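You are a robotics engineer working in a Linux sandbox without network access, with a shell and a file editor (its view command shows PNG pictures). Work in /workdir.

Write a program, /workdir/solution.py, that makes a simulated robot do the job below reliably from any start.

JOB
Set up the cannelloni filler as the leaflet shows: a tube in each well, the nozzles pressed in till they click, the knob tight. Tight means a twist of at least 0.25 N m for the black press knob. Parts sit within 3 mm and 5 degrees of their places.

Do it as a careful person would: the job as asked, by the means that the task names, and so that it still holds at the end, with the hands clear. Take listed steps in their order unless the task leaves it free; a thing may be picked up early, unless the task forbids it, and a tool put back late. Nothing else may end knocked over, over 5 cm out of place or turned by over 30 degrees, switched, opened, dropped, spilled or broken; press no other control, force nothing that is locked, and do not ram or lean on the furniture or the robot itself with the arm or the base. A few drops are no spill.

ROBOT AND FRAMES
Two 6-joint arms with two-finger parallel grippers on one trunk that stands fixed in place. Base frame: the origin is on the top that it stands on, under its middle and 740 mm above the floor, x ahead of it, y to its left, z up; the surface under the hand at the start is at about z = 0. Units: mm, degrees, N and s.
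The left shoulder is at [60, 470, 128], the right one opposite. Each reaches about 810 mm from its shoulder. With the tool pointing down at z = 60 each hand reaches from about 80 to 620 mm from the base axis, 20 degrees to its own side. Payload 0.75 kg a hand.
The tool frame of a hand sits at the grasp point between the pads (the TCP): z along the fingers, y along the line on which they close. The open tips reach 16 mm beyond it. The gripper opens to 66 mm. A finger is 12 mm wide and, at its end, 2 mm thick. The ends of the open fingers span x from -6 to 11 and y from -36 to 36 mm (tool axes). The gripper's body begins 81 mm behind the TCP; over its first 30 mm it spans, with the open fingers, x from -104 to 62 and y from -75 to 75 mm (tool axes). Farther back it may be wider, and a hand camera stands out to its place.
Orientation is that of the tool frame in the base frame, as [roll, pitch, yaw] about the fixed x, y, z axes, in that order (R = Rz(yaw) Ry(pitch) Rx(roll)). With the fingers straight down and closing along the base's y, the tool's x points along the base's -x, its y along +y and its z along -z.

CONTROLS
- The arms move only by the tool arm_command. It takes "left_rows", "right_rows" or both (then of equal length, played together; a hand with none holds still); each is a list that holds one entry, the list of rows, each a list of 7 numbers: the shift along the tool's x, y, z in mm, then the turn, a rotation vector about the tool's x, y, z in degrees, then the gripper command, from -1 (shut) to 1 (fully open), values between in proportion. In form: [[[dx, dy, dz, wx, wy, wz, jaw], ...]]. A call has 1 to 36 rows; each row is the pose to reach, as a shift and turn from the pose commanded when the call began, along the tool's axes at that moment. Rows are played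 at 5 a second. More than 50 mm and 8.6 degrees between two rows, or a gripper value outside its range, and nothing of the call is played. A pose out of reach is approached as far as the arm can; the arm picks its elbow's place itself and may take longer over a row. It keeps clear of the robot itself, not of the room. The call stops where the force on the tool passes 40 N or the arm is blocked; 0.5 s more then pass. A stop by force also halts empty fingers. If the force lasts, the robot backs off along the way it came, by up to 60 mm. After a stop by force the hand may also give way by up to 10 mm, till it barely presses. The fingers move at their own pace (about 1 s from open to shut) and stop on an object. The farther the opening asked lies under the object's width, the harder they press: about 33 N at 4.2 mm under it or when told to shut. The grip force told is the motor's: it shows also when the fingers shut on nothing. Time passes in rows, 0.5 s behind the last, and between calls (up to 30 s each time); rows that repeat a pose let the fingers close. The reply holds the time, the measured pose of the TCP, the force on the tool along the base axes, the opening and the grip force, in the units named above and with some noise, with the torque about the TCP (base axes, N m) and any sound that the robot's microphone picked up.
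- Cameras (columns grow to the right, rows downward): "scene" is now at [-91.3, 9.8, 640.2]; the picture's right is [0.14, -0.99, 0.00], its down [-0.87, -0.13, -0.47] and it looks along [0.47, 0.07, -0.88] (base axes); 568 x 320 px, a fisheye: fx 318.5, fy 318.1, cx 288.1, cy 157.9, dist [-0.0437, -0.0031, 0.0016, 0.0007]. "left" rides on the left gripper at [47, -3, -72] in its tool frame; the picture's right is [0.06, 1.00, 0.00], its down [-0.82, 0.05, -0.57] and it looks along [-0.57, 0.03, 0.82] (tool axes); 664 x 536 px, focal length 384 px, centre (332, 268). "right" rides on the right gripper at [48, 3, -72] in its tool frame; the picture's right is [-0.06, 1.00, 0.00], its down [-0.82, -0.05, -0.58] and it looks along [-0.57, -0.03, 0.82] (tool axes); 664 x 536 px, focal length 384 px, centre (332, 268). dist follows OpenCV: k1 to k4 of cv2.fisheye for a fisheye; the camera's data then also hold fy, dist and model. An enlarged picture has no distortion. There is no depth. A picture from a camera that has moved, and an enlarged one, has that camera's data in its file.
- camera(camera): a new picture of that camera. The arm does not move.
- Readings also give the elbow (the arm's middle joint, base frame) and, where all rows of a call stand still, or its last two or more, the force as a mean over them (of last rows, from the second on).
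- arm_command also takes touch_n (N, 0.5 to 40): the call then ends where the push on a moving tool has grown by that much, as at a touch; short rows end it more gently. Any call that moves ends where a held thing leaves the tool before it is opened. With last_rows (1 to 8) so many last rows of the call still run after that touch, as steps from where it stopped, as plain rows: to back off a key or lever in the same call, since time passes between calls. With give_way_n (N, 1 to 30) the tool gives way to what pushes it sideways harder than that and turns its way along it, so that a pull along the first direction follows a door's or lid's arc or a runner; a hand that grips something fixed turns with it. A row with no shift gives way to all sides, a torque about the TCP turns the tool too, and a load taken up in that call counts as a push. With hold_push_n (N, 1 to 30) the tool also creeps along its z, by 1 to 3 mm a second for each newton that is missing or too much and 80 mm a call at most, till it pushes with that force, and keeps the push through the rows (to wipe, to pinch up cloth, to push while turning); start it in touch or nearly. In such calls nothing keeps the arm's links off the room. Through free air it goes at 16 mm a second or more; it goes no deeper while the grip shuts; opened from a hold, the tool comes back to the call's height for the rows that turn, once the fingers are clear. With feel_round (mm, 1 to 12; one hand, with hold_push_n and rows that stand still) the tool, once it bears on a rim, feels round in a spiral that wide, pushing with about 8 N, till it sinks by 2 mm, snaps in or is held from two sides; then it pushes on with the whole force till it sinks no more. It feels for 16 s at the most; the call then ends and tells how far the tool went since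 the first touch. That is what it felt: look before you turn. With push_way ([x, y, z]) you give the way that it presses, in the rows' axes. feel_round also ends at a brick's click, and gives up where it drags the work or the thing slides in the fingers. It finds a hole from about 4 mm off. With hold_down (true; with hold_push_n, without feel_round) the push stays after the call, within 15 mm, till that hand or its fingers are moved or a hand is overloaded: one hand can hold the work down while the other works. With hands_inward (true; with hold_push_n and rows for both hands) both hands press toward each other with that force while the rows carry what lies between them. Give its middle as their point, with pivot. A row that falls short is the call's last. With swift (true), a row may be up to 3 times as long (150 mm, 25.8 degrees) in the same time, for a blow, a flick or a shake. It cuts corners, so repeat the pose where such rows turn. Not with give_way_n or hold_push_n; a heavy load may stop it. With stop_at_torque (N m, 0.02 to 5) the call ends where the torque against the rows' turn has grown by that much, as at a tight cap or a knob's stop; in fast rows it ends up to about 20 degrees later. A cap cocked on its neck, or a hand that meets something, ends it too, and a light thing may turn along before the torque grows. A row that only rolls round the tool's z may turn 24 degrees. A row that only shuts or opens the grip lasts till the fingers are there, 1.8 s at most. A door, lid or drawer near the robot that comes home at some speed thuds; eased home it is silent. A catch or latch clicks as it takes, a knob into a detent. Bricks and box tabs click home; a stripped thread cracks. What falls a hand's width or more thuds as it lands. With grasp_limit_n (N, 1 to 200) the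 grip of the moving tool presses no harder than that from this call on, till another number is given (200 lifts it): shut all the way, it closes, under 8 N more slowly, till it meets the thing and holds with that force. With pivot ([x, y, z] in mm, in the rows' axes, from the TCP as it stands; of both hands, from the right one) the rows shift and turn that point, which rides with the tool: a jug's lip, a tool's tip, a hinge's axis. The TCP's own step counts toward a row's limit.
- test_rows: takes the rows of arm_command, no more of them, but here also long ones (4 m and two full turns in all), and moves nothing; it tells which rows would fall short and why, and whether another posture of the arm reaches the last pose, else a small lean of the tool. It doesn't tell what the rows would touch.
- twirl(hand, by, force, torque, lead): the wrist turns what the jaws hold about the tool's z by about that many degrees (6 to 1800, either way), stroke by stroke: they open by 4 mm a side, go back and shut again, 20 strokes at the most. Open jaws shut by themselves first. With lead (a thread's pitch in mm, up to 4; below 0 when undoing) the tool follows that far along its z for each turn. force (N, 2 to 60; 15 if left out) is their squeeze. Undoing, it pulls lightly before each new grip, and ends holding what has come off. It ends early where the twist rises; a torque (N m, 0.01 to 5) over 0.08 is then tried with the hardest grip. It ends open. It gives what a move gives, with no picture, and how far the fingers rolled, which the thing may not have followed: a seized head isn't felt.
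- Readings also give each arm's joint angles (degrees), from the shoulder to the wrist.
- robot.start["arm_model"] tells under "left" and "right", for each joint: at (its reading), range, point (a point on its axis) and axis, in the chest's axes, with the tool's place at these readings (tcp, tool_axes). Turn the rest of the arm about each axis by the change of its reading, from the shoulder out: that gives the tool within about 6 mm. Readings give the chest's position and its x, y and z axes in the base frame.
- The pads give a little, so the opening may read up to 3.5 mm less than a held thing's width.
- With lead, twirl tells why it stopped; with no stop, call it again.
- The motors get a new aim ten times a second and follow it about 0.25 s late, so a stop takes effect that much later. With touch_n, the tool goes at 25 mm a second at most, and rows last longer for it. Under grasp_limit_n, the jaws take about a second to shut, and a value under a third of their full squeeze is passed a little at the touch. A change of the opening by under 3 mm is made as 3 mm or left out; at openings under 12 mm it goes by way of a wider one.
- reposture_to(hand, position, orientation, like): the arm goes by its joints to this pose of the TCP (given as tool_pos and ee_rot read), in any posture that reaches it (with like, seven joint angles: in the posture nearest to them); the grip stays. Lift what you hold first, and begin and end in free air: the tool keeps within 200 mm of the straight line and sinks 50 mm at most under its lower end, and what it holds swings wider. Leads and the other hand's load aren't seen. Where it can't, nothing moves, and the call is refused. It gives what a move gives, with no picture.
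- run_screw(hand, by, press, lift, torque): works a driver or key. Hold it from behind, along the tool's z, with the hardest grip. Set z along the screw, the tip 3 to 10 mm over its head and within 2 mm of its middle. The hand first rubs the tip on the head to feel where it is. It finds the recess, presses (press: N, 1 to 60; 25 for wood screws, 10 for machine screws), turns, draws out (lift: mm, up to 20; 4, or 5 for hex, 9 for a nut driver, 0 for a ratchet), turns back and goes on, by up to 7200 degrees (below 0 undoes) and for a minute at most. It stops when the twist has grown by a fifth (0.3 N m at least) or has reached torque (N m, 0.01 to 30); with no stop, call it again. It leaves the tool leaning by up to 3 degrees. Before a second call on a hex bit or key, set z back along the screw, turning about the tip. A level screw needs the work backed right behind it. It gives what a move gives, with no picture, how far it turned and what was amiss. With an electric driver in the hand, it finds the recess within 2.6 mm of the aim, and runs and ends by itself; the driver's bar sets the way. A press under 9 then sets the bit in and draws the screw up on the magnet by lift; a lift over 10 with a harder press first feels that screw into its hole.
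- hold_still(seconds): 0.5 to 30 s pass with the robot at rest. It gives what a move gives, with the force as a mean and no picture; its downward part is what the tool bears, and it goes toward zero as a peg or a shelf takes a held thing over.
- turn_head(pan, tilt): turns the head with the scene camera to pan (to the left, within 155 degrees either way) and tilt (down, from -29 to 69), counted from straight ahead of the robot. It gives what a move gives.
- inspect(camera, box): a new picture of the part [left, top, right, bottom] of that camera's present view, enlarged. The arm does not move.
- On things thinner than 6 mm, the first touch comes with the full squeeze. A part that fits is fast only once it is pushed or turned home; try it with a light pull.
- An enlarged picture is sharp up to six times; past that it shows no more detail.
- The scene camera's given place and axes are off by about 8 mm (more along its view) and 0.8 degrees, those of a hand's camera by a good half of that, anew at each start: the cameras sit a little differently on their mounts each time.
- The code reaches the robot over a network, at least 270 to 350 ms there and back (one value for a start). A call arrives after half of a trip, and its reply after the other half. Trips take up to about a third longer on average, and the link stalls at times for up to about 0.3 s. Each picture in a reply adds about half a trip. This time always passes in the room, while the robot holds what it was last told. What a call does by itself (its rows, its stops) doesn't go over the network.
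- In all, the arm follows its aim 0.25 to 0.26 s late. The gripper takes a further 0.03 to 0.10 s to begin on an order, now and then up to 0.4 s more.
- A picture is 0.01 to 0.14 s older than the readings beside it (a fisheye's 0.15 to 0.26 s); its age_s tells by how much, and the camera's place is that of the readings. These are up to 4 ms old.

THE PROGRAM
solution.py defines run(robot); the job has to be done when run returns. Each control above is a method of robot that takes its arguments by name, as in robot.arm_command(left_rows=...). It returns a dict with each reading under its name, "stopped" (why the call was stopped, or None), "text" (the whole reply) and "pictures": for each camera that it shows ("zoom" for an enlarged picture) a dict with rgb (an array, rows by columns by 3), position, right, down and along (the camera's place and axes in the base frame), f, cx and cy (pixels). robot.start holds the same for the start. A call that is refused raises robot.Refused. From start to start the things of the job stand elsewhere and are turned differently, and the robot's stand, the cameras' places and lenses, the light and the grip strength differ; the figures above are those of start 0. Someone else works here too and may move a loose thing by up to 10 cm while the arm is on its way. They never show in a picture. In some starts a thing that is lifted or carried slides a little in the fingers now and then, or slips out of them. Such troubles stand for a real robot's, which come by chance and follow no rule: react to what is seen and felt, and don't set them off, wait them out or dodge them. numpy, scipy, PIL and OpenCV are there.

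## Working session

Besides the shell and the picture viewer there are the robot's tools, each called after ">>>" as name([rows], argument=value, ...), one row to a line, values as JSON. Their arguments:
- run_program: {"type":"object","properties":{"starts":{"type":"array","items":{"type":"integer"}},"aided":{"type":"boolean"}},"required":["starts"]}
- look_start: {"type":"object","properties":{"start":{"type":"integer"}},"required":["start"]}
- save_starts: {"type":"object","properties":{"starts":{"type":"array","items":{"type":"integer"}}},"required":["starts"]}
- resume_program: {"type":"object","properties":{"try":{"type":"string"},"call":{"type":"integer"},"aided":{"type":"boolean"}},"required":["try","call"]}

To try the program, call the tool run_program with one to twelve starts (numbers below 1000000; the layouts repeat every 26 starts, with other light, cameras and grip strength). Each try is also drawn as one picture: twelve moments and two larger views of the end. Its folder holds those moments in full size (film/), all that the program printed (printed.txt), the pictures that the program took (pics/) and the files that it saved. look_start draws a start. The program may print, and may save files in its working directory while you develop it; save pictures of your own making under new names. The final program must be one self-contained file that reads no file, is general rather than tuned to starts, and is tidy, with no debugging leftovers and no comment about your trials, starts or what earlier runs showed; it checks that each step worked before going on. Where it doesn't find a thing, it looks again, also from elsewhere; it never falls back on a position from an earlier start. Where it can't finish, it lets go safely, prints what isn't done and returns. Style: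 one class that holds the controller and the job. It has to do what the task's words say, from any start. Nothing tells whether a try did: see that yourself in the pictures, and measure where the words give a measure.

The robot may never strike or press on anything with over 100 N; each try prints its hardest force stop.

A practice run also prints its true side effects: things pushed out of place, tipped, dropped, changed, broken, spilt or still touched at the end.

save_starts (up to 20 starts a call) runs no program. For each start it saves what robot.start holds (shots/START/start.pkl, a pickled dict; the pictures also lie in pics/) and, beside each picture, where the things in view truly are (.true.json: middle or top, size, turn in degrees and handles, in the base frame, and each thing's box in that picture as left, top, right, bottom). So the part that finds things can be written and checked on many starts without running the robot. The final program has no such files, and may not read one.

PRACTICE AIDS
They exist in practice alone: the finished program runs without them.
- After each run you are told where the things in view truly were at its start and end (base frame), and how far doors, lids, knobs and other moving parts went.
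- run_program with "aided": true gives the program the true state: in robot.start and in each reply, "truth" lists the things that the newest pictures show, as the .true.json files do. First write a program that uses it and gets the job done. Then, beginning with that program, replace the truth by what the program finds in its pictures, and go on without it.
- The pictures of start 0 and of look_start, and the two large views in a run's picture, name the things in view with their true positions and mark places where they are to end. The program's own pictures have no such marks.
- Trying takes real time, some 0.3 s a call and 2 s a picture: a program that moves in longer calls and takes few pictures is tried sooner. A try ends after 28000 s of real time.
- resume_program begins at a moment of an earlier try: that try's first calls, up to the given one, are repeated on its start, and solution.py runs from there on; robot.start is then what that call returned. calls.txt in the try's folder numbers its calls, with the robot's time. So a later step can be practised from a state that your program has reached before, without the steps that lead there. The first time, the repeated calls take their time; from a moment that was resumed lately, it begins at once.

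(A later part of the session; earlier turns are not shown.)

```bash
cd /workdir && cat src/4_see.py
```

```text
    # ---- Looking.

    def missing(self, kind):
        return SHAPES[kind].count - sum(thing.kind == kind for thing in self.things)

    def without(self, view, *left_out):
        """The view with all known things but these as what may hide something."""
        others = [(thing.shape, thing.pose) for thing in self.things if not any(thing is out for out in left_out)]
        return Record(**{**vars(view), 'blockers': view.blockers + others})

    def hand_view(self, arm):
        picture = self.robot.camera(camera=arm.hand)['pictures'][arm.hand]
        tool = self.tool(arm)
        if arm.held:
            arm.held.pose = tool @ inverse(arm.grip)
        others = [other for other in self.arms if other is not arm]
        return make_view(picture, tool @ arm.mount, [(fingers(self.width(arm)), tool)] + self.robot_parts(others))

    def head_views(self):
        """The whole table in three enlarged pictures of the head camera, with both arms out of the way."""
        for arm in self.arms:
            self.park(arm)
        if abs(np.array(self.reply['head pan, tilt']) - [0, self.head_tilt]).max() > 1:
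            self.reply = self.robot.turn_head(pan=0, tilt=self.head_tilt)
        views = []
        for left in (30, 154, 278):
            picture = self.robot.inspect(camera='scene', box=[left, 30, left + 260, 290])['pictures']['zoom']
            pose = shift(*picture['position'])
            pose[:3, :3] = np.c_[picture['right'], picture['down'], picture['along']]
            views.append(make_view(picture, self.head_error @ pose, self.robot_parts(self.arms)))
        return views

    def collides(self, shape, pose):
        """Whether a thing at the pose would stick in a wall or in another thing; off the table, in one of its kind."""
        skin = apply(pose, shape.skin)
        if skin[:, X].max() > self.table[1] + 15 or skin[:, Y].min() < self.table[2] - 15:
            return True
        others = [(thing.shape, thing.pose) for thing in self.things if thing.shape is shape or at_rest(shape, pose)]
        for other, where in others + self.robot_parts([]):
            between = inverse(where) @ pose
            if norm(apply(between, shape.centre) - other.centre) < shape.radius + other.radius:
                inner, outer = (s.centre + 0.75 * (s.skin - s.centre) for s in (shape, other))
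                if min(distance(other, apply(between, inner)).min(), distance(shape, apply(inverse(between), outer)).min()) < -0.5:
                    return True
                if norm(apply(between, shape.middle) - other.middle) < 18:
                    return True
        return False

    def on_table(self, view, kind, area):
        """Fits of a kind of thing as it is set out; a lost part may lie in any way, and has to show more plainly."""
        shape, lost = SHAPES[kind], kind in self.lost
        view.colours = {**view.colours, shape.colour: unexplained(view, shape)}
        if kind == 'leaflet':
            fits = [locate(view, shape, pose, about_middle(shape, pose), [7, 7, 3, 0.3, 0.3, 1.5], tries=1200)
                    for pose in sightings(view, shape, table_poses(view, shape, shape.rests, area, np.arange(-9, 10, 3)))]
        else:
            fits = [refine(view, shape, pose, about_middle(shape, pose), [4, 4, 0.5, 0.2, 0.2, 10], reaches=(5, 4, 3, 3, 2, 2))
                    for pose in sightings(view, shape, table_poses(view, shape, shape.rests[:None if lost else 1], area))]
        for fit in fits:
            fit.quality = quality(view, shape, fit)
            fit.quality += 0.25 * (lost and fit.share > 0.7 and stands_free(view, shape, fit.pose))
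            fit.sure = fit.quality > 0.55 or not lost
        return fits

    def seated(self, view, kind):
        """Fits of a lost part that has dropped into one of its places. As these are few, less quality will do."""
        anchor, slots = self.slots(kind)
        fits = [locate(view, SHAPES[kind], seat, seat, [1.5, 1.5, 3, 1.5, 1.5, 8], blur=1.5, tries=1200) for seat in anchor.pose @ slots]
        for fit in fits:
            fit.quality, fit.sure = quality(view, SHAPES[kind], fit) + 0.15, True
        return [fit for fit in fits if fit.share > 0.66]

    def perched(self, view, kind):
        """Fits of a lost part that lies on other things, near where it was lost."""
        shape = SHAPES[kind]
        view.colours = {**view.colours, shape.colour: unexplained(view, shape, twins=True)}
        poses = sightings(view, shape, perched_poses(view, shape, self.supports(), area_round(self.lost[kind], 180)))
        fits = [locate(view, shape, pose, about_middle(shape, pose), [3, 3, 4, 4, 4, 10], blur=1.5, tries=1200) for pose in poses]
        for fit in fits:
            fit.quality, fit.sure = quality(view, shape, fit) - 0.05, False
        return [fit for fit in fits if fit.share > 0.66]

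    def supports(self):
        return [(thing.shape, thing.pose) for thing in self.things if thing.kind != 'leaflet']

    def discover(self, views, kinds, area=None, witnesses=()):
        """Adds the missing things of these kinds that the views show. Doubtful ones have to show in a witness, too."""
        for kind in filter(self.missing, kinds):
            shape, fits = SHAPES[kind], []
            for view in views:
                fits += self.on_table(self.without(view), kind, self.table if area is None else area)
                if kind in self.lost and kind == self.to_do()[0]:
                    fits += self.seated(self.without(view), kind)
                if kind in self.lost and witnesses:
                    fits += self.perched(self.without(view), kind)
            for fit in sorted(fits, key=lambda fit: -fit.quality):
                thing, middle = Record(kind=kind, shape=shape, pose=fit.pose, placed=False), apply(fit.pose, shape.middle)
                mirage = len(views) > 1 and any(kind == what and norm(middle - where) < 20 for what, where in self.mirages)
                if fit.quality < convincing(shape) or not self.missing(kind) or mirage or self.collides(shape, fit.pose):
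                    continue
                if fit.sure or self.borne_out([view for view in witnesses if self.shown(view, thing) > 0.4], thing):
                    self.things.append(thing)
                else:
                    self.hunches.append(middle)

    def borne_out(self, views, thing):
        fits = (self.refit(view, thing, 3) for view in views)
        return any(fit.quality > convincing(thing.shape) and norm(fit.change[:2]) < 10 for fit in fits)

    def measure_table(self, views):
        """Takes the table's extent from its colour."""
        spots = grid([-60, 1000, -900, 900], 10).reshape(180, -1, 3)
        green = np.any([has_colour(view, 'green', spots) for view in views], 0)
        xs, ys = spots[0, green.sum(0) > 15, X], spots[green.sum(1) > 15, 0, Y]
        if len(xs) > 40 and len(ys) > 60:
            self.table = np.array([xs.min(), xs.max(), ys.min(), ys.max()])

    def refit(self, view, thing, spread):
        """Fits a loose thing, about spread mm from where it is thought to be."""
        view = self.without(view, thing)
        rise, lean = (1.5, 0.4) if at_rest(thing.shape, thing.pose) else (spread, spread)
        fit = locate(view, thing.shape, thing.pose, about_middle(thing.shape, thing.pose),
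                     [spread, spread, rise, lean, lean, 2 * spread], blur=spread / 3, tries=1200)
        fit.quality = quality(view, thing.shape, fit)
        return fit

    def shown(self, view, thing):
        """The share of a thing that the view should show."""
        return in_sight(self.without(view, thing), apply(thing.pose, thing.shape.marks)).mean()

    def survey(self, views=None):
        """Forgets the loose parts that are no longer where they were, and finds all that the head camera shows."""
        views = views or self.head_views()
        for thing in [thing for kind in STEPS for thing in self.loose(kind)]:
            telling = [view for view in views if self.shown(view, thing) > 0.6]
            if telling and not self.borne_out(telling, thing):
                self.forget(thing)
        self.hunches = []
        self.discover(views, LARGE_FIRST)
        return views

    def forget(self, thing):
        self.things = [other for other in self.things if other is not thing]
        self.lost[thing.kind] = apply(thing.pose, thing.shape.middle)

    def disbelieve(self, thing):
        """Forgets a part that isn't where it seemed to be; the head camera alone won't do to find it there again."""
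        self.forget(thing)
        self.mirages.append((thing.kind, self.lost[thing.kind]))

    def viewpoints(self, arm, point, ranges, gap):
        """Joint angles from which the hand camera has the point in the free upper part of its picture."""
        azimuth, tilt, lean, away = (v.ravel() for v in np.meshgrid(AZIMUTHS[::2], (5, 20, 35), (-20, 0, 20), ranges))
        tools = turn(Z, azimuth) @ turn(Y, 180 + tilt) @ turn(X, lean)
        seen = apply(tools @ arm.mount, [0, 0, 0]) + away[:, None] * ((tools @ arm.mount)[:, :3, :3] @ [0, -0.37, 0.93])
        q = self.solve(arm, shift(*(point - seen).T) @ tools)
        q = q[joint_margin(q - arm.offset) > 4]
        gaps, heights = self.clearance(arm, q, FULL_OPENING)
        return q[(gaps > gap) & (heights > 115)]

    def doubts(self, views):
        """Spots on the table and on the things, and how much each is worth a look after these views."""
        spots = grid(self.table, 15)
        spots[:, Z] = relief([(thing.shape, thing.pose) for thing in self.things if thing.kind != 'leaflet'],
                             self.table)(spots[:, X], spots[:, Y]).clip(0) + 10
        for shape, pose in [(thing.shape, thing.pose) for thing in self.things] + self.robot_parts([]):
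            spots = spots[distance(shape, apply(inverse(pose), spots)) > 8]
        spots = spots[(spots[:, X] > 0) & (np.min([norm(spots - shoulder(hand), axis=1) for hand in SIDE], 0) < 720)]
        doubt = np.where(np.any([in_sight(self.without(view), spots) for view in views], 0), 0.01, 1.0)
        doubt /= 1 + (norm(spots - self.base.pose[:3, 3], axis=1) / 200) ** 2
        for place in [self.lost[kind] for kind in filter(self.missing, self.lost)] + self.hunches[:3]:
            doubt += 0.5 / (1 + (norm((spots - place)[:, :2], axis=1) / 100) ** 4)
        return spots, doubt

    def search(self, views=None):
        """Looks for missing parts: with the head camera, then with the hands where that one can't see."""
        views = self.survey(views)
        spots, doubt = self.doubts(views)
        for _ in range(14):
            if not any(map(self.missing, STEPS)):
                return
            best = spots[np.argmax([doubt[norm(spots - spot, axis=1) < 70].sum() for spot in spots])]
            options = [(arm, q) for arm in self.arms for q in self.viewpoints(arm, best, (220, 300), 20)]
            arm, q = max(options, key=lambda option: self.prospect(*option, spots, doubt), default=(None, None))
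            if arm and self.attempt(self.travel, arm, q, FULL_OPENING):
                view = self.hand_view(arm)
                self.discover([view], LARGE_FIRST, witnesses=views)
                views = views + [view]
                doubt[in_sight(self.without(view), spots)] *= 0.05
            doubt[norm(spots - best, axis=1) < 40] *= 0.2
        self.mirages = []
        for kind in filter(self.missing, STEPS):
            self.lost[kind] = self.base.pose[:3, 3]

    def prospect(self, arm, q, spots, doubt):
        """How much doubt about the spots a picture from these joint angles would settle."""
        tool = self.tool(arm, q)
        view = Record(pose=tool @ arm.mount, f=384, centre=np.array([332, 268]), rgb=np.empty((330, 664, 0)), blockers=[])
        likely = np.argsort(-doubt)[:120]
        return doubt[likely][in_sight(self.without(view), spots[likely])].sum()

    def loose(self, kind):
        return [thing for thing in self.things if thing.kind == kind and not thing.placed]

    # ---- Calibration.

    def note(self, arm, view, fit, of_base):
        """Keeps a measured pose of the base or of the fingers for the calibration."""
        floor = np.diag(1 / np.square([0.4, 0.4, 0.5, 0.15, 0.15, 0.15]))
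        values, vectors = np.linalg.eigh(floor - floor @ np.linalg.solve(floor + fit.information, floor))
        self.evidence.append(Record(arm=arm, reading=self.reading(arm), seen=inverse(view.pose) @ fit.pose, of_base=of_base,
                                    weight=(vectors * np.sqrt(values.clip(0))).T))

    def calibrate(self):
        """Fits the base's place and each arm's joint offsets, stand and camera mount to the evidence."""
        groups = [(arm, [e for e in self.evidence if e.arm is arm]) for arm in self.arms]
        groups = [(arm, group) for arm, group in groups if group]
        prior = np.r_[20, 20, 5, np.tile([1, 0.8, 0.8, 3, 3, 3, 1, 1, 1, 3, 2, 4.3, 0.4, 0.4, 0.4], 2)]
        first = self.first_base

        def adopt(x):
            self.base.pose = shift(*x[:2]) @ first @ turn(Z, x[2])
            for arm, values in zip(self.arms, x[3:].reshape(2, 15)):
                arm.offset, arm.stand, arm.mount = values[:6], values[6:9], CAMERA_MOUNT[arm.hand] @ twist(values[9:])

        def misfit(x):
            adopt(x)
            errors = []
            for arm, group in groups:
                base = inverse(self.tool(arm, np.array([e.reading for e in group]) + arm.offset)) @ self.base.pose
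                wanted = inverse(arm.mount) @ np.where([[[e.of_base]] for e in group], base, np.eye(4))
                gaps = untwist(inverse(np.array([e.seen for e in group])) @ wanted)
                errors.append((np.array([e.weight for e in group]) @ gaps[..., None])[..., 0])
            return np.vstack(errors)

        before = [arm.offset.copy() for arm in self.arms]
        x, trust = np.zeros(33), 1.0
        for _ in range(7 if groups else 0):
            errors = misfit(x)
            slopes = np.array([(trust * (misfit(x + 0.01 * unit) - errors)).ravel() / 0.01 for unit in np.eye(33)])
            x -= np.linalg.solve(slopes @ slopes.T + np.diag(prior ** -2), slopes @ (trust * errors).ravel() + x / prior ** 2)
            trust = (1 + (norm(misfit(x), axis=1, keepdims=True) / 6) ** 2) ** -0.5
        adopt(x)
        for arm, offset in zip(self.arms, before):
            arm.goal = arm.goal + arm.offset - offset

    def calibrate_arm(self, arm):
        """Looks at the base from several postures; the first pictures also show where the fingers are."""
        options = self.viewpoints(arm, apply(self.base.pose, [0, 0, 20]), (230, 300), 28)
        spread = options * [1, 1, 0.7, 1, 1.3, 0.5]
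        chosen = [np.argmin(norm(spread - spread.mean(0), axis=1))]
        while len(chosen) < 10:
            chosen.append(np.argmax(norm(spread[:, None] - spread[chosen], axis=2).min(1)))
        chosen[1:6] = sorted(chosen[1:6], key=lambda i: options[i, 5])
        good, finger_views = 0, 0
        for q in options[chosen]:
            self.travel(arm, q, FULL_OPENING)
            view = self.hand_view(arm)
            fit = locate(self.without(view, self.base), self.base.shape, self.base.pose, view.pose,
                         np.array([9, 9, 9, 3, 3, 5]) * (1 if good < 3 else 0.5), blur=4.0, tries=6000)
            if fit.share > 0.78 and fit.count > 150:
                self.note(arm, view, fit, True)
                good += 1
            if finger_views < 3:
                view.blockers = []
                fit = locate(view, fingers(self.width(arm)), self.tool(arm), view.pose, [3, 2, 4, 0.4, 0.4, 0.4], blur=0.8)
                if fit.share > 0.75:
                    self.note(arm, view, fit, False)
                    finger_views += 1
            self.calibrate()
            if good == 6:
                return
        if good < 4:
            raise RuntimeError('the %s camera does not make out the base' % arm.hand)

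    def prepare(self):
        """Gets the arms out of the way, finds everything on the table and calibrates arms and cameras."""
        for arm in self.arms:
            self.follow(arm, [arm.goal - [0, 18, 0, 0, 0, 0], PARKED], 42.0)
            self.restate_order(arm)
        for tilt, ahead in ((62, 0), (62, 22), (62, -22), (57, 0), (65, 0)):  # the camera's place is least sure along its view
            self.things, self.head_tilt, self.head_error = [], tilt, shift(*apply(turn(Y, tilt), [ahead, 0, 0]))
            views = self.head_views()
            self.measure_table(views)
            self.discover(views, FIXTURES)
            if not any(map(self.missing, FIXTURES)):
                break
        if self.missing('base'):
            raise RuntimeError("the filler's base is not in sight")
        self.base = self.the('base')
        self.first_base = shift(*self.base.pose[:2, 3]) @ turn(Z, untwist(self.base.pose)[5])
        self.survey(views)
        for arm in self.arms:
            self.calibrate_arm(arm)
        fits = [locate(view, self.base.shape, self.base.pose, view.pose, [8, 8, 12, 0.8, 0.8, 0.8], blur=3.0) for view in views]
        correction = self.base.pose @ inverse(max(fits, key=lambda fit: fit.merit).pose)
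        self.head_error = correction @ self.head_error
        for view in views:
            view.pose = correction @ view.pose
        self.things, self.lost = [self.base], {}
        self.measure_table(views)
        self.discover(views, FIXTURES)
        self.search(views)
        self.ready = True
```

```bash
cd /workdir && cat src/5_job.py | sed -n 1,330p
```

```text
    # ---- Planning how to take a part and where to put it.

    def the(self, kind):
        return next(thing for thing in self.things if thing.kind == kind)

    def seats(self, kind):
        """The places of a kind of part, in the base's frame."""
        return [shift(x, y, PARTS[kind].seat) for x, y in (six(WELL_CIRCLE) if SHAPES[kind].count == 6 else [(0, 0)])]

    def slots(self, kind):
        """The thing that the kind of part is fitted to, and the free places in its frame."""
        anchor = self.the(PARTS[kind].on)
        places = shift(z=-PARTS[anchor.kind].seat if anchor.kind in PARTS else 0) @ self.seats(kind)
        taken = [thing.pose[:2, 3] for thing in self.things if thing.kind == kind and thing.placed]
        return anchor, [place for place in places if all(norm((anchor.pose @ place)[:2, 3] - spot) > 20 for spot in taken)]

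    def on_filler(self, shape, pose):
        return norm((apply(pose, shape.middle) - self.base.pose[:3, 3])[:2]) < 100 and not at_rest(shape, pose)

    def grips(self, kind, tilts, height=None):
        """Poses of the tool in the part's frame, by lean and by azimuth, and a cost for each lean."""
        part = PARTS[kind]
        sides = (1, -1) if part.aside else (1,)
        leans = [shift(0, side * part.aside, height or part.height) @ turn(Y, 180 + tilt) @ shift(*-PAD)
                 for tilt in tilts for side in sides]
        return turn(Z, AZIMUTHS) @ np.array(leans)[:, None], np.repeat(0.3 * np.arange(len(tilts)), len(sides))[:, None]

    def effort(self, arm, stages, opening, leeway):
        """A cost for going through the stages, each an array of tool poses: infinite where the arm can't."""
        q = self.solve(arm, np.array(stages))
        margin, dread = joint_margin(q - arm.offset).min(0), self.dread(arm, stages[0])
        room = np.where((margin > -leeway) & (dread < 2.2), 30.0, -np.inf)
        for stage in q:
            free = room > 2 - leeway
            if free.any():
                room[free] = np.minimum(room[free], self.clearance(arm, stage[free], opening)[0])
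        cost = 10 / room.clip(2, 12) + 6 / (margin.clip(0) + 3) + (2 - room).clip(0) + (-margin).clip(0) + 3 * dread
        cost += 0.25 * (28 - q[0, ..., 2]).clip(0)  # nearly stretched, the arm overshoots
        return np.where(room > 2 - leeway, cost, np.inf)

    def dread(self, arm, tools):
        """About how many setbacks the arm has had with its tool in such a pose."""
        count = np.zeros(tools.shape[:-2])
        for snag in [pose for which, pose in self.snags if which is arm]:
            alike = np.exp(((tools[..., :3, :3] * snag[:3, :3]).sum((-1, -2)) - 3) / 0.2)
            count += alike * (norm(tools[..., :2, 3] - snag[:2, 3], axis=-1) < 40)
        return count

    def pick_effort(self, arm, kind, tools, leeway=0.0):
        part = PARTS[kind]
        stages = [tools @ shift(z=-back) for back in (0, STANDOFF / 2, STANDOFF)] + [shift(z=25) @ tools]
        cost = self.effort(arm, stages, part.width + part.slack, leeway) + 6 * abs(tools[..., Z, Y])
        fine = np.isfinite(cost)
        cost[fine] += np.where(self.catches(part, tools[fine]), np.inf, 0)
        return cost

    def catches(self, part, tools):
        """For each pose of the tool: whether the fingers, in closing on the part, would catch a piece of the filler."""
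        ways = np.arange(part.width / 2 + 1.5, (part.width + part.slack) / 2, 2)
        points = apply(tools, [(PAD[X], side * way, z) for way in ways for side in (-1, 1) for z in (14, 0, -20)])
        gaps = [distance(thing.shape, apply(inverse(thing.pose), points.reshape(-1, 3))) for thing in self.things if thing.placed]
        return np.reshape(gaps, (len(gaps), *points.shape[:2])).min((0, 2), initial=1) < 0

    def place_effort(self, arm, kind, tools, leeway=0.0):
        part = PARTS[kind]
        heights = np.linspace(0, self.hover(kind), 2 + int(self.hover(kind) / 35))
        stages = [shift(z=height) @ tools for height in heights] + [tools @ shift(z=-28)]
        return self.effort(arm, stages, part.width + 9, leeway)

    def hover(self, kind):
        """How high over its seat a part is held for the last look."""
        return (ROD_TOP + 10 if kind == 'barrel' else PARTS[kind].entry + 14) - PARTS[kind].seat

    def stances(self, kind, pose):
        """The poses that a part may be taken to have: some can go in with either end up."""
        return [pose, overturned(SHAPES[kind], pose)] if SHAPES[kind].reversible and tilt_of(pose) > 45 else [pose]

    def placements(self, kind):
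        """For each arm and free place: the cost of each grip for putting the part there. Awkward places come first."""
        anchor, slots = self.slots(kind)
        grips, penalty = self.grips(kind, PARTS[kind].tilts)
        period = 6 if kind == 'disc' else 1
        options = []
        for slot in slots:
            costs = [self.place_effort(arm, kind, anchor.pose @ slot @ grips) + penalty for arm in self.arms]
            costs = [np.tile(cost.reshape(len(cost), -1, period).min(1), len(AZIMUTHS) // period) for cost in costs]
            ease = sum(np.isfinite(cost).any(1).sum() for cost in costs)
            options += [Record(arm=arm, slot=slot, cost=cost + 0.5 * ease) for arm, cost in zip(self.arms, costs)]
        return options

    def direct_plans(self, kind, pose, placements):
        """The ways to take a part at the pose straight to a place, each the best of its sort."""
        grips = self.grips(kind, PARTS[kind].tilts)[0]
        plans = []
        for stance in self.stances(kind, pose):
            for arm in self.arms:
                wanted = [option for option in placements if option.arm is arm and np.isfinite(option.cost).any()]
                picks = self.pick_effort(arm, kind, stance @ grips) if wanted else None
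                for option in wanted:
                    cost = picks + option.cost
                    best = np.unravel_index(cost.argmin(), cost.shape)
                    if np.isfinite(cost[best]):
                        plans.append(Record(cost=cost[best], arm=arm, stance=stance, grip=grips[best], leeway=0.0, slot=option.slot))
        return plans

    def free_spots(self, kind, thing):
        """Poses in which the part could be laid on the table, the roomiest within both arms' reach first."""
        shape = SHAPES[kind]
        spots = grid([110, 480, -390, 400], 30) + [0, 0, 5]
        others = [(other.shape, other.pose) for other in self.things if other is not thing] + self.robot_parts([])
        room = np.min([distance(other, apply(inverse(pose), spots)) for other, pose in others], 0) - norm(shape.skin[:, :2], axis=1).max()
        merit = room.clip(None, 70) - 0.15 * np.max([norm(spots - shoulder(hand), axis=1) for hand in SIDE], 0)
        chosen = []
        for i in np.argsort(-merit):
            if room[i] > 25 and all(norm(spots[i] - spots[j]) > 55 for j in chosen):
                chosen.append(i)
        rest = shape.rests[0]
        if tilt_of(thing.pose) > 125:  # upside down, it first has to come onto its side
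            rest = (100, -apply(resting(shape, (100, 0)), shape.skin)[:, Z].min())
        return [shift(*spots[i, :2]) @ resting(shape, rest, yaw) for i in chosen[:14] for yaw in range(0, 360, 45 if rest[0] else 360)]

    def relay_picks(self, thing, leeway=0.0):
        """The best grips for moving a part, for each arm and stance that has one. With leeway, any grip is tried."""
        kind = thing.kind
        grips, penalty = self.grips(kind, RELAY_TILTS if tilt_of(thing.pose) > 45 else PARTS[kind].tilts + (20, 0))
        if leeway:
            top = thing.shape.skin[:, Z].max()
            grips, penalty = np.vstack([self.grips(kind, ALL_TILTS, height)[0] for height in (None, top - 11, top / 2 + 1)]), 0
        picks = []
        for arm in self.arms:
            for stance in self.stances(kind, thing.pose):
                cost = self.pick_effort(arm, kind, stance @ grips, leeway) + penalty / 3
                rows = np.isfinite(cost).any(1)
                picks += [Record(arm=arm, stance=stance, grips=grips[rows], cost=cost[rows], leeway=leeway)] * bool(rows.any())
        return picks

    def relay_plan(self, thing, picks, placements):
        """A way to lay the part where, and so that, it can then be taken straight to a place."""
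        kind, home = thing.kind, thing.pose
        plans = []
        for spot in self.free_spots(kind, thing) if picks else []:
            thing.pose = spot
            onward = 0.0
            if at_rest(thing.shape, spot):
                onward = min((plan.cost for plan in self.direct_plans(kind, spot, placements)), default=np.inf)
            for pick in picks if np.isfinite(onward) else []:
                cost = pick.cost + self.pick_effort(pick.arm, kind, spot @ pick.grips).min(1, keepdims=True) + onward
                best = np.unravel_index(cost.argmin(), cost.shape)
                if np.isfinite(cost[best]):
                    plans.append(Record(cost=cost[best], arm=pick.arm, stance=pick.stance, grip=pick.grips[best],
                                        leeway=pick.leeway, thing=thing, slot=None, spot=spot))
            if len(plans) >= 6:
                break
        thing.pose = home
        return cheapest(plans)

    def early_plan(self, kind):
        """A way to move a later part out of a corner that the growing filler would close."""
        present, plans = self.things, []
        for later in STEPS[STEPS.index(kind) + 1:]:
            built = [Record(kind=earlier, shape=SHAPES[earlier], pose=self.base.pose @ seat, placed=True)
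                     for earlier in STEPS[:STEPS.index(later)] for seat in self.seats(earlier)]
            for thing in self.loose(later):
                near = norm(thing.pose[:2, 3] - self.base.pose[:2, 3]) < 190 + thing.shape.radius
                picks = self.relay_picks(thing) if near else []
                if picks:
                    self.things = built + present
                    now, then = (min((pick.cost.min() for pick in some), default=np.inf) for some in (picks, self.relay_picks(thing)))
                    if then > now + 2.5:
                        plans.append(self.relay_plan(thing, picks, self.placements(later)))
                    self.things = present
        return cheapest(plans)

    def plan(self, kind):
        """The best way to get on with a kind of part: straight to a place, else by way of the table, else with less room."""
        placements, loose = self.placements(kind), self.loose(kind)
        loose = [thing for thing in loose if self.on_filler(thing.shape, thing.pose)] or loose
        plan = cheapest(Record(thing=thing, **vars(plan)) for thing in loose for plan in self.direct_plans(kind, thing.pose, placements))
        for leeway in (0, 0.5, 2.5, 5):
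            plan = plan or cheapest(self.relay_plan(thing, self.relay_picks(thing, leeway), placements) for thing in loose)
        return plan

    # ---- Taking a part.

    def look_round(self, arm, thing):
        """Measures a part and its neighbours from close by."""
        view = self.hand_view(arm)
        middle = apply(thing.pose, thing.shape.middle)
        fit = self.refit(view, thing, 5)
        if thing.kind == 'knob' or thing.kind == 'nozzle' and abs(tilt_of(thing.pose) - 90) > 45:
            thing.pose = overturned(thing.shape, thing.pose)  # from afar it looks the same with either end up
            fit = max(fit, self.refit(view, thing, 5),
                      key=lambda fit: fit.merit + 150 * (thing.kind == 'knob' and hub_agrees(view, fit.pose)))
        if fit.share < 0.62 or fit.count < 35:
            self.disbelieve(thing)
            self.discover([view], [thing.kind], area_round(middle, 120))
            raise RuntimeError('the %s is not where it was' % thing.kind)
        thing.pose = fit.pose
        for other in [other for kind in STEPS for other in self.loose(kind) if other is not thing]:
            if norm(other.pose[:3, 3] - middle) < 160 + other.shape.radius and self.shown(view, other) > 0.7:
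                fit = self.refit(view, other, 4)
                if fit.share > 0.75 and fit.count > 40:
                    other.pose = fit.pose

    def pick(self, plan):
        """Takes up a part, and tells whether the plan still holds."""
        arm, thing, part = plan.arm, plan.thing, PARTS[plan.thing.kind]
        self.snags.append((arm, plan.stance @ plan.grip))  # stays if the arm doesn't get there
        self.travel(arm, self.solve(arm, plan.stance @ plan.grip @ shift(z=-STANDOFF)), part.width + part.slack)
        self.snags.pop()
        believed = thing.pose
        self.look_round(arm, thing)
        stance = thing.pose @ inverse(believed) @ plan.stance
        if tilt_of(stance) < 45 and thing.kind != 'disc':
            stance = stance @ turn(Z, -untwist(inverse(plan.stance) @ stance)[5])
        spins = np.array([0, -4, 4, -8, 8, -14, 14, -20, 20] if thing.kind != 'disc' else [0, -3, 3])
        grips = turn(Z, spins) @ plan.grip
        cost = self.pick_effort(arm, thing.kind, stance @ grips, plan.leeway + 1.5) + 0.03 * abs(spins)
        if not np.isfinite(cost.min()):
            return False
        grip = grips[cost.argmin()]
        tool = stance @ grip
        self.trim(arm)
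        if norm(apply(inverse(tool) @ self.tool(arm), PAD)[:2] - PAD[:2]) > 25:
            self.cross(arm, self.solve(arm, tool @ shift(z=-STANDOFF)))
        self.glide(arm, tool @ shift(z=-26))
        self.trim(arm)
        self.glide(arm, tool, 8.0)
        if norm(apply(self.tool(arm), PAD) - apply(tool, PAD)) > 7:
            raise RuntimeError('something is in the way of the fingers')
        self.settle(arm, PAD, apply(tool, PAD), *((0.9, 1.3) if arm.goal[2] > 56 else (1.4, 1.7)))
        self.set_jaws(arm, 0.0, grasp_limit_n=part.force)
        if not self.holds(arm, thing) or self.width(arm) > part.width + 2.5:
            if not at_rest(thing.shape, thing.pose):
                self.back_off(arm)
                self.disbelieve(thing)
            raise RuntimeError('the fingers missed the %s' % thing.kind)
        arm.held, arm.grip = thing, inverse(stance) @ self.tool(arm)
        arm.grip = arm.grip @ shift(y=apply(inverse(arm.grip), apply(grip, PAD))[Y])
        self.lift(arm)
        self.measure_grip(arm, self.hand_view(arm))
        if norm(apply(arm.grip - grip, PAD)) < 9 or not at_rest(thing.shape, stance):
            return True
        self.glide(arm, stance @ arm.grip, 5.0)  # it has slid to the fingers' ends, and is put back to be taken anew
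        self.let_go(arm)
        thing.pose = stance
        return False

    def lift(self, arm):
        """Raises the held part straight up, off the table or out of the filler."""
        thing, height = arm.held, 25.0
        pose = self.tool(arm) @ inverse(arm.grip)
        if self.on_filler(thing.shape, pose):
            height = max(PARTS[thing.kind].seat + self.hover(thing.kind) - apply(pose, thing.shape.skin)[:, Z].min(), 3)
        self.glide(arm, shift(z=height) @ self.tool(arm, arm.goal), 8.0)

    # ---- Putting a part down.

    def measure_grip(self, arm, view):
        """Finds how the held part sits in the fingers."""
        thing, tool = arm.held, self.tool(arm)
        view, pads = self.without(view, thing), tool @ shift(*PAD)
        fit = refine(view, thing.shape, thing.pose, pads, [1.2, 0.5, 1.2, 0.5, 0.6, 0.5], reaches=(5, 4, 3, 3, 2, 2))
        for sigma, blur, tries in (([2.5, 0.7, 2.5, 1.5, 4, 1.5], 1.2, 2500), ([7, 1, 9, 4, 12, 4], 2.0, 8000)):
            if fit.share < 0.75:
                fit = max(fit, locate(view, thing.shape, thing.pose, pads, sigma, blur, tries), key=lambda fit: fit.share)
        if fit.share > 0.5:
            thing.pose, arm.grip = fit.pose, inverse(fit.pose) @ tool
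        return fit.share > 0.5

    def measure_anchor(self, view, anchor):
        """The pose of a part of the filler as this arm in this posture sees it."""
        if anchor.kind == 'disc':
            return self.measure_disc(view)
        view = self.without(view, anchor)
        if anchor is self.base:
            fit = refine(view, anchor.shape, anchor.pose, anchor.pose, [0.8, 0.8, 0.6, 0.15, 0.15, 0.2])
        else:
            fit = locate(view, anchor.shape, anchor.pose, anchor.pose, [1.2, 1.2, 0.8, 0.15, 0.15, 3], blur=1.5, tries=1200)
        return fit.pose if fit.share > 0.6 and fit.count > 40 else anchor.pose

    def measure_disc(self, view, rim=True):
        """As measure_anchor. The disc has play on its rod, so its turn is taken up for good."""
        disc, nozzles = self.the('disc'), [thing for thing in self.things if thing.kind == 'nozzle' and thing.placed]
        holes = apply(disc.pose, np.c_[six(WELL_CIRCLE), np.zeros(6)])
        shape = nozzle_disc([norm(holes - nozzle.pose[:3, 3], axis=1).argmin() for nozzle in nozzles], rim)
        fit = locate(self.without(view, disc, *nozzles), shape, disc.pose, disc.pose, [1.2, 1.2, 1, 0.2, 0.2, 3], blur=1.5, tries=1200)
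        if fit.share < 0.6 or fit.count < 40:
            return disc.pose
        disc.pose = disc.pose @ turn(Z, fit.change[5])
        return fit.pose

    def skew(self, disc):
        """By how much a pose of the disc is turned from where its holes lie over the wells."""
        return (untwist(inverse(self.base.pose) @ disc)[5] + 30) % 60 - 30

    def put(self, arm, slot):
        """Fits the held part into its place."""
        thing = arm.held
        kind, part = thing.kind, PARTS[thing.kind]
        anchor, hover = self.slots(kind)[0], self.hover(kind)
        spins = turn(Z, np.arange(0, 360, 60 if kind == 'disc' else 5.0))
        slot = self.best_spin(arm, anchor.pose, slot @ spins)
        self.travel(arm, self.solve(arm, shift(z=hover) @ anchor.pose @ slot @ arm.grip, 17))
        self.sounds = ''
        for attempt in range(6):
            view = self.hand_view(arm)
            self.measure_grip(arm, view)
            seen = self.measure_anchor(view, anchor)
            seat = shift(*apply(turn(Z, 100 * attempt), [0.5 * attempt * (attempt > 1), 0, 0])) @ seen @ slot
            gate = shift(z=part.entry - part.seat + 5) @ seat
            self.trim(arm)
            self.glide(arm, gate @ arm.grip, 10.0)
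            self.settle(arm, inverse(arm.grip)[:3, 3], gate[:3, 3], 0.7, 2.8)
            if kind == 'nozzle':
                done = self.press(arm, seat, seen @ turn(Z, -self.skew(seen)) @ slot)
            else:
                done = self.lower(arm, seat) and self.is_down(arm, seat)
            if done:
                break
            self.glide(arm, shift(z=hover) @ seat @ arm.grip, 10.0)
        else:
            raise RuntimeError('the %s does not go in' % kind)
        if kind == 'barrel':
            self.square(arm)
        self.let_go(arm)
        self.check(arm, thing, seen @ slot, anchor, slot)

    def best_spin(self, arm, frame, places):
```

```bash
cd /workdir && cat src/5_job.py | sed -n 331,640p
```

```text
        cost = self.place_effort(arm, arm.held.kind, frame @ places @ arm.grip, 5.0)
        if not np.isfinite(cost.min()):
            raise RuntimeError('the %s cannot be put in as it is held' % arm.held.kind)
        return places[cost.argmin()]

    def lower(self, arm, seat):
        """Lowers the held part from the gate to its seat, and tells whether it got there."""
        kind, part = arm.held.kind, PARTS[arm.held.kind]
        foot, depth = inverse(arm.grip)[:3, 3], part.entry - part.seat
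        for k, height in enumerate(np.linspace(depth - 8, -1.5, 2 + int(depth / 45))):
            if k == 0 or depth < 20:
                self.nudge(arm, foot, seat[:3, 3] + [0, 0, height])
            else:
                self.glide(arm, shift(z=height) @ seat @ arm.grip, 6.0)
            limit = seat[Z, 3] + height + (10 if k else 4.5)
            if kind == 'barrel' and k == 0 or part.entry == ROD_TOP and apply(self.tool(arm), foot)[Z] > limit:
                self.wiggle(arm, foot)
            if apply(self.tool(arm), foot)[Z] > limit:
                return False
        return True

    def is_down(self, arm, seat):
        self.measure_grip(arm, self.hand_view(arm))
        return arm.held.pose[Z, 3] - seat[Z, 3] < 4.5

    def press(self, arm, seat, true_seat):
        """Pushes the held nozzle home till it clicks, and leaves it over its tube: the disc turns with it."""
        if not self.lower(arm, seat):
            return False
        foot, rest, aside = inverse(arm.grip)[:3, 3], arm.order, 0.0
        round_ = np.cross([0, 0, 1], seat[:3, 3] - self.base.pose[:3, 3]) / WELL_CIRCLE
        for force in (7, 12, 16, 20, 23, 26, 29, 31, 33, 35):
            if 'snap' in self.sounds or norm(self.reply[arm.hand + '_ft_force']) > 32:
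                break
            aside = np.clip(aside + 1.2 * round_ @ (true_seat[:3, 3] - apply(self.tool(arm), foot)), -7, 7)
            self.push(arm, foot, aside * round_ - [0, 0, force], rest)
        self.push(arm, foot, np.zeros(3), rest)
        if 'snap' not in self.sounds:
            return False
        for _ in range(4):
            self.trim(arm)
            place = apply(self.tool(arm), foot)
            error = round_ @ (true_seat[:3, 3] - place)
            if abs(error) < 0.9:
                break
            self.nudge(arm, foot, place + error * round_)
        return True

    def square(self, arm):
        """Turns the disc by the held, seated barrel till its nozzles stand over the wells."""
        for _ in range(5):
            disc = self.measure_disc(self.hand_view(arm), rim=False)
            if abs(self.skew(disc)) < 1.1:
                break
            self.trim(arm)
            self.glide(arm, disc @ turn(Z, -self.skew(disc)) @ shift(z=-1) @ inverse(disc) @ self.tool(arm), 3.0)

    def let_go(self, arm):
        thing = arm.held
        thing.pose, arm.held = self.tool(arm) @ inverse(arm.grip), None
        self.set_jaws(arm, PARTS[thing.kind].width + 9)
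        self.glide(arm, self.tool(arm, arm.goal) @ shift(z=-STANDOFF), 10.0)

    def check(self, arm, thing, seat, anchor, slot):
        """Looks whether a part that was let go sits in its place. The barrel has to be seen whole for that."""
        limits, square = [4.5, 4, 4], True
        if thing.kind == 'barrel':
            options = self.viewpoints(arm, apply(seat, thing.shape.middle), (190, 220, 250), 20)
            self.travel(arm, options[norm(options - arm.goal, axis=1).argmin()], FULL_OPENING)
        view = self.hand_view(arm)
        if thing.kind == 'barrel':
            disc = self.measure_disc(view, rim=False)
            seat, limits, square = disc @ slot, [3, 2.6, 3], abs(self.skew(disc)) < 2.5
        fit = locate(self.without(view, thing), thing.shape, seat, seat, [1.5, 1.5, 2.5, 1, 1, 2], blur=1.2)
        if fit.share < 0.7:
            wider = locate(self.without(view, thing), thing.shape, seat, seat, [5, 5, 8, 8, 8, 5], blur=2.0, tries=8000)
            fit = wider if wider.share > fit.share + 0.12 else fit
        errors = np.array([norm(fit.change[:2]), abs(fit.change[Z]), norm(fit.change[3:5])])
        thing.pose = fit.pose
        thing.placed = thing.kind == 'nozzle' or bool(fit.share > 0.48 and (errors < limits).all() and square)
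        if not thing.placed:
            if fit.share < 0.6:
                self.forget(thing)
            raise RuntimeError('the %s is not in its place' % thing.kind)
        if thing.kind == 'nozzle':
            self.measure_anchor(view, anchor)
        thing.pose = anchor.pose @ slot @ turn(Z, fit.change[5])

    def lay(self, arm, spots):
        """Sets the held part down on the table, at the handiest of the spots."""
        thing = arm.held
        places = (np.array(spots)[:, None] @ turn(Z, AZIMUTHS)).reshape(-1, 4, 4)
        cost = self.pick_effort(arm, thing.kind, places @ arm.grip, 4.0)
        if not np.isfinite(cost.min()):
            raise RuntimeError('the %s cannot be set down as it is held' % thing.kind)
        spot = places[cost.argmin()]
        self.travel(arm, self.solve(arm, shift(z=25) @ spot @ arm.grip))
        self.measure_grip(arm, self.hand_view(arm))
        middle, target = apply(inverse(arm.grip), thing.shape.middle), apply(spot, thing.shape.middle)
        self.trim(arm)
        self.glide(arm, shift(z=7) @ spot @ arm.grip, 8.0)
        self.trim(arm)
        self.nudge(arm, middle, target - [0, 0, 1])
        self.let_go(arm)
        thing.pose = shift(*(apply(thing.pose, thing.shape.middle) - target)[:2]) @ spot
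        if not at_rest(thing.shape, spot):
            self.forget(thing)
            self.search()

    # ---- Tightening the knob.

    def over_knob(self, arm, knob, rise=0.0, wound=-STROKE / 2):
        """The tool's pose round the knob or above it, with the wrist so wound, as nearly along the rod as a bent elbow allows."""
        point = apply(knob.pose, [0, 0, PARTS['knob'].height + rise])
        x, y, _ = point - shoulder(arm.hand)
        leans = turn(Z, np.degrees(np.arctan2(y, x))) @ turn(Y, 180 - np.arange(0, 6 + rise / 3, 0.25))
        q = self.solve(arm, shift(*point) @ leans @ shift(*-AXLE))
        q[:, 5] = arm.offset[5] + SIDE[arm.hand] * wound
        return self.tool(arm, q[np.argmax(joint_margin(q - arm.offset).clip(None, 6))])

    def roll(self, arm, angle, step, **options):
        """Turns the tool about its axis, clockwise as seen from behind, by about step degrees a row."""
        change = SIDE[arm.hand] * angle * np.eye(6)[5]
        arm.goal = arm.goal + change
        self.send(arm, arm.order + np.linspace(0, 1, 2 + int(abs(angle) / step))[1:, None] * change, **options)

    def measure_knob(self, arm, knob):
        view = self.without(self.hand_view(arm), knob, self.base)
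        for spread, tries in ((1.2, 600), (6, 4000)):
            fits = [locate(view, knob.shape, knob.pose @ turn(Z, spin), knob.pose, [spread, spread, 1.5, 0.4, 0.4, 5], 1.2, tries)
                    for spin in (0, 15, 30)]
            fit = max(fits, key=lambda fit: fit.merit)
            if fit.share > 0.6:
                break
        if fit.share < 0.45:
            raise RuntimeError('the knob is not to be seen on the rod')
        knob.pose = shift(*fit.pose[:3, 3]) @ turn(Z, untwist(fit.pose)[5])

    def torque(self, arm):
        return self.reply[arm.hand + '_wrist_torque'][Z]

    def wound(self, arm):
        """How far the wrist is turned clockwise from its middle."""
        return SIDE[arm.hand] * self.reading(arm)[5]

    def snug(self, arm):
        """Turns the knob on in small steps while it resists, and tells whether it came tight."""
        self.set_jaws(arm, 0.0, grasp_limit_n=200)
        easy = 0
        while easy < 4 and self.wound(arm) < 160:
            self.roll(arm, 3.5, 2)
            if self.torque(arm) > KNOB_TWIST:
                return True
            easy = easy + 1 if self.torque(arm) < 0.14 else 0
        self.set_jaws(arm, 0.0, grasp_limit_n=KNOB_SQUEEZE)
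        return False

    def stroke(self, arm):
        """Grips the knob, turns it through the wrist's range and lets go. Tells whether it came tight."""
        self.set_jaws(arm, 0.0, grasp_limit_n=KNOB_SQUEEZE)
        if not self.holds(arm, self.the('knob')):
            raise RuntimeError('the fingers missed the knob')
        self.nudge(arm, AXLE, apply(self.tool(arm, arm.goal), AXLE) - [0, 0, 1])
        tight = False
        for _ in range(8):
            if tight or self.wound(arm) > STROKE / 2 - 8:
                break
            self.roll(arm, min(STROKE / 2 - self.wound(arm), STROKE / 2), 7, stop_at_torque=0.14)
            tight = bool(self.reply['stopped'] or self.torque(arm) > 0.18) and self.snug(arm)
        self.relax(arm)
        self.set_jaws(arm, PARTS['knob'].width + PARTS['knob'].slack)
        return tight

    def tighten(self):
        """Runs the knob down the rod, stroke by stroke, till it is tight on the piston."""
        knob, part = self.the('knob'), PARTS['knob']
        arm = min(self.arms, key=lambda arm: norm(shoulder(arm.hand) - knob.pose[:3, 3]))
        self.travel(arm, self.solve(arm, self.over_knob(arm, knob) @ shift(x=-30, z=-15)), part.width + part.slack)
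        for _ in range(14):
            self.measure_knob(arm, knob)
            tool = self.over_knob(arm, knob)
            error = apply(tool, AXLE) - apply(self.tool(arm), AXLE)
            if norm(error[:2]) > 1.8 or abs(error[Z]) > 3.5 or tilt_of(inverse(tool) @ self.tool(arm)) > 1.5:
                self.glide(arm, tool, 8.0)
                self.settle(arm, AXLE, apply(tool, AXLE), 1.5, 4.0)
            self.relax(arm)
            tight = self.stroke(arm)
            if tight:
                break
            for angle in [-STROKE / 4 - self.wound(arm) / 2] * 2:
                self.roll(arm, angle, 20)
        self.measure_knob(arm, knob)
        self.glide(arm, self.over_knob(arm, knob, STANDOFF, self.wound(arm)), 8.0)
        self.tight = tight and knob.pose[Z, 3] < KNOB_DOWN + 3
        if not self.tight:
            raise RuntimeError('the knob does not come down tight')

    # ---- The steps.

    def remaining(self, kind):
        return SHAPES[kind].count - sum(thing.kind == kind and thing.placed for thing in self.things)

    def advance(self, kind):
        """Brings one part to its place, or to where it can be taken better."""
        if not self.loose(kind):
            self.search()
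        if not self.loose(kind):
            self.vain_searches += 1
            raise RuntimeError('no %s is to be found' % kind)
        plan = self.early_plan(kind) or self.plan(kind)
        if not plan:
            self.snags = []
            for thing in self.loose(kind) if kind in self.lost else []:
                self.disbelieve(thing)
            raise RuntimeError('no way to take a %s' % kind)
        if self.pick(plan):
            if plan.slot is None:
                self.lay(plan.arm, [plan.spot])
            else:
                self.put(plan.arm, plan.slot)

    def back_off(self, arm):
        """Relieves an arm and draws it out of a tight spot."""
        if arm.held and not self.holds(arm, arm.held):
            arm.held.pose = self.tool(arm) @ inverse(arm.grip)
            self.forget(arm.held)
            arm.held = None
        arm.goal, arm.bias = self.joints(arm), np.zeros(6)
        if arm.held:
            self.lift(arm)
        elif self.clearance(arm, arm.goal[None], self.width(arm))[0][0] < 15:
            if self.width(arm) > 2 and arm.opening < self.width(arm) + 4:
                self.set_jaws(arm, min(self.width(arm) + 9, FULL_OPENING))
            self.glide(arm, self.tool(arm) @ shift(z=-STANDOFF), 10.0)

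    def empty_hand(self, arm):
        self.back_off(arm)
        if arm.held:
            self.lay(arm, self.free_spots(arm.held.kind, arm.held))

    def set_down(self, arm):
        """Lowers the held part onto whatever lies under it, and lets go."""
        for _ in range(30):
            target = shift(z=-10) @ self.tool(arm, arm.goal)
            self.glide(arm, target, 4.0)
            if self.tool(arm)[Z, 3] > target[Z, 3] + 6:
                break
        self.let_go(arm)

    def recover(self):
        """Empties the hands after a setback and looks over the table again."""
        self.snags += [(arm, self.tool(arm)) for arm in self.arms if not self.parked(arm)]
        for arm in self.arms:
            self.empty_hand(arm)
        if self.ready:
            self.search()

    def to_do(self):
        """The steps that aren't done yet, in their order."""
        return ['preparing'] * (not self.ready) + [kind for kind in STEPS if self.remaining(kind)] + ['tightening'] * (not self.tight)

    def attempt(self, action, *arguments):
        """Tells whether an action went through without a setback."""
        try:
            action(*arguments)
        except (RuntimeError, self.robot.Refused) as setback:
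            print('Setback: %s.' % setback)
            return False
        return True

    def take(self, step):
        if step == 'preparing':
            self.prepare()
        elif step == 'tightening':
            self.tighten()
        else:
            self.advance(step)

    def finish(self):
        """Leaves both hands open, empty and clear of the work."""
        for arm in self.arms:
            if arm.held and not self.attempt(self.empty_hand, arm):
                self.attempt(self.set_down, arm)
            for _ in range(2):
                if self.attempt(self.park, arm):
                    break
                self.attempt(self.back_off, arm)

    def work(self):
        tries, setbacks, upset = Counter(), Counter(), False
        while self.to_do():
            step = self.to_do()[0]
            if setbacks[step] > 9 or tries[step] > 40 or self.vain_searches > 3:
                break
            upset = not ((not upset or self.attempt(self.recover)) and self.attempt(self.take, step))
            tries[step] += 1
            setbacks[step] += upset
        self.finish()
        left = ['%d %s' % (self.remaining(step), step) if step in STEPS else step for step in self.to_do()]
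        print('Not done: %s.' % ', '.join(left) if left else 'The filler is set up.')


def run(robot):
    Filler(robot).work()
```

```bash
cd /workdir && cat dev/off.py dev/build.sh dev/prep.py dev/sv.py dev/ed.py; ls; ls dev; ls runs* | tail -60
```

```text
"offline job from a checkpoint"
import sys,pickle,glob; sys.path[:0]=['/workdir/dev','/workdir']
from replay import tape
from solution import *
import solution
class NoLog:
    def write(s,x): sys.stdout.write(x)
    def flush(s): pass
DEV.log=NoLog()
def rec(run,n): return pickle.load(open('/workdir/runs/%s/tape/%04d.pkl'%(run,n),'rb'))
def reply_at(run,call):
    for n in range(call,0,-1):
        try: r=rec(run,n)[3]
        except FileNotFoundError: break
        if 'left_tool_pos' in r: return r
    r={}
    for h in SIDE:
        p=forward(h,PARKED); r[h+'_tool_pos']=p[:3,3]; r[h+'_ee_rot']=Rotation.from_matrix(p[:3,:3]).as_euler('xyz',degrees=True); r[h+'_grip_width']=66.
    return r
def load(run,call=None):
    call=call or max(int(p.split('/')[-1][:-4]) for p in glob.glob('/workdir/runs/%s/ck/*'%run))
    job=Filler(Record(start=reply_at(run,call)))
    vars(job).update(pickle.load(open('/workdir/runs/%s/ck/%d.pkl'%(run,call),'rb')))
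    for t in job.things: t.shape=SHAPES[t.kind]
    return job
#!/bin/bash
# build.sh final | dev [run_dir call] ; EXTRA = python appended in dev builds
cd /workdir; cat src/[1-9]_*.py > solution.py
if [ "$1" = dev ]; then cat dev/tail.py >> solution.py
  if [ -n "$2" ]; then echo "RESUME = ('$2', $3)" >> solution.py; else echo "RESUME = None" >> solution.py; fi
  echo "$EXTRA" >> solution.py
fi
python -c "import ast;ast.parse(open('/workdir/solution.py').read())" && wc -l solution.py
"prep.py run: replays prepare with the current build and compares what is found with the run's first checkpoint"
import sys,pickle,os,shutil,glob,time
sys.path[:0]=['/workdir/dev','/workdir']
from replay import tape
run=sys.argv[1]; T=tape(run)
def end(*a): print(run,*a); sys.stdout.flush(); os._exit(0)
class R:
    start=next(T);Refused=type('Refused',(Exception,),{})
    def __getattr__(s,name):
        def call(**kw):
            n,nm,k,r=next(T)
            if nm!=name: report('diverged %d'%n)
            return r
        return call
d='/tmp/replay_'+run; shutil.rmtree(d,ignore_errors=True);os.makedirs(d);os.chdir(d)
import solution as S, numpy as np
if os.environ.get('OLD'):
    import re; exec(re.search(r'^def sightings.*?\n\n\n',open('/workdir/dev/final_v1.py').read(),re.S|re.M).group(0),vars(S))
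def report(tag):
    job=J[0]; c=sorted(int(p.split('/')[-1][:-4]) for p in glob.glob('/workdir/runs/%s/ck/*'%run)); c=[x for x in c if x>0][0]
    old=pickle.load(open('/workdir/runs/%s/ck/%d.pkl'%(run,c),'rb'))['things']
    worst=max((min([np.linalg.norm((t.pose-o.pose)[:3,3]) for o in old if o.kind==t.kind]+[999]),t.kind) for t in job.things) if job.things else (0,'')
    end(tag,'calls',S.DEV.calls,'was',c,'things',len(job.things),len(old),'worst %.1f %s'%worst,'missing',[k for k in S.SHAPES if job.missing(k)],'cpu %.0f'%time.process_time())
def search(self,views=None):
    c=sorted(int(p.split('/')[-1][:-4]) for p in glob.glob('/workdir/runs/%s/ck/*'%run)); c=[x for x in c if x>0][0]
    old=pickle.load(open('/workdir/runs/%s/ck/%d.pkl'%(run,c),'rb'))['things']
    pickle.dump((dict(vars(self),robot=None),views,old),open('/tmp/sv_%s.pkl'%run,'wb')); end('saved')
if os.environ.get('SAVE'): S.Filler.search=search
J=[]; p=S.Filler.prepare
def prepare(self):
    J.append(self); p(self); report('ok')
S.Filler.prepare=prepare
S.run(R())
"sv.py run...: the first survey on saved views, old and new sightings, against what the run had in the end"
import sys,pickle,os,re,time
sys.path[:0]=['/workdir/dev','/workdir']
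os.makedirs('/tmp/w/ov',exist_ok=True); os.chdir('/tmp/w')
import solution as S, numpy as np
from solution import norm,apply
S.DEV.log=open('/dev/null','w'); new=S.sightings
exec(re.search(r'^def sightings.*?\n\n\n',open('/workdir/dev/final_v1.py').read(),re.S|re.M).group(0),vars(S)); old_s=S.sightings
def load(run):
    d,views,old=pickle.load(open('/tmp/sv_%s.pkl'%run,'rb')); job=object.__new__(S.Filler); vars(job).update(d)
    for t in job.things: t.shape=S.SHAPES[t.kind]
    return job,views,old
if __name__=='__main__':
  for run in sys.argv[1:]:
    out=[run]
    for f in (old_s,new)[int(os.environ.get('NEW',0)):]:
        S.sightings=f; job,views,old=load(run); t0=time.process_time(); job.survey(views)
        mid=lambda t:apply(t.pose,S.SHAPES[t.kind].middle)
        odd=lambda A,B:['%s%s'%(t.kind,mid(t).round()) for t in A if not any(o.kind==t.kind and norm((t.pose-o.pose)[:3,3])<8 for o in B)]
        out+=['| miss',odd(old,job.things),'false',odd(job.things,old),'%.0fs'%(time.process_time()-t0)]
    print(*out,flush=True)
def sub(path, a, b, n=1):
    path={'g':'src/1_geometry.py','v':'src/2_vision.py','a':'src/3_arm.py','s':'src/4_see.py','j':'src/5_job.py','t':'dev/tail.py'}.get(path,path)
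    s=open('/workdir/'+path).read(); assert s.count(a)>=1,(path,a); open('/workdir/'+path,'w').write(s.replace(a,b) if n==0 else s.replace(a,b,n))
def method(path, name, text):
    "replace a method (or top-level function) whole"
    import re
    path={'g':'src/1_geometry.py','v':'src/2_vision.py','a':'src/3_arm.py','s':'src/4_see.py','j':'src/5_job.py','t':'dev/tail.py'}.get(path,path)
    s=open('/workdir/'+path).read()
    m=re.search(r'^(    |)def %s\(.*\n(?:(?:\1 .*|)\n)*'%name,s,re.M); assert m,name
    tail=m.group(0)[len(m.group(0).rstrip('\n')):]
    open('/workdir/'+path,'w').write(s[:m.start()]+(text.strip('\n')+tail if text.strip() else '')+s[m.end():])
dev
pics
runs
shots
solution.py
src
start0
v
__pycache__
base.pkl
basemargin.py
basemargin2.py
build.sh
calib.py
cases.py
drift.py
drift2.py
ed.py
edgeon.py
ev.sh
exp_leaf.py
exp_settle.py
final_v1.py
fing.py
fish.py
fitk.py
geo.py
gripcases.py
kin.py
lg.sh
off.py
ov.py
prep.py
replay.py
show.py
slides.py
sliptest.py
snap.py
stiff.py
stray.py
sv.py
t.py
t2.py
t21.py
t24.py
t50.py
t50b.py
t50c.py
t50d.py
t82.py
t83.py
tail.py
tk.py
tr2.py
track.py
util.py
v5.pkl
wall.py
wall2.py
windup.py
yaw.py
034_start110
034_start82
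035_start13
035_start14
035_start15
036_start16
036_start17
036_start18
036_start19
036_start20
036_start21
036_start22
036_start23
036_start24
036_start25
037_start16
037_start21
037_start23
037_start24
037_start25
038_start16
038_start23
038_start24
038_start25
038_start39
038_start41
038_start43
038_start45
038_start46
038_start48
038_start50
038_start51
039_start50
040_start130
040_start131
040_start132
040_start133
040_start134
040_start135
040_start136
040_start137
040_start138
040_start139
040_start140
040_start141
041_start141
042_start131
043_start130
044_start132
044_start142
044_start144
044_start146
044_start148
044_start149
044_start151
044_start153
044_start154
044_start155
044_start157
044_start159
```

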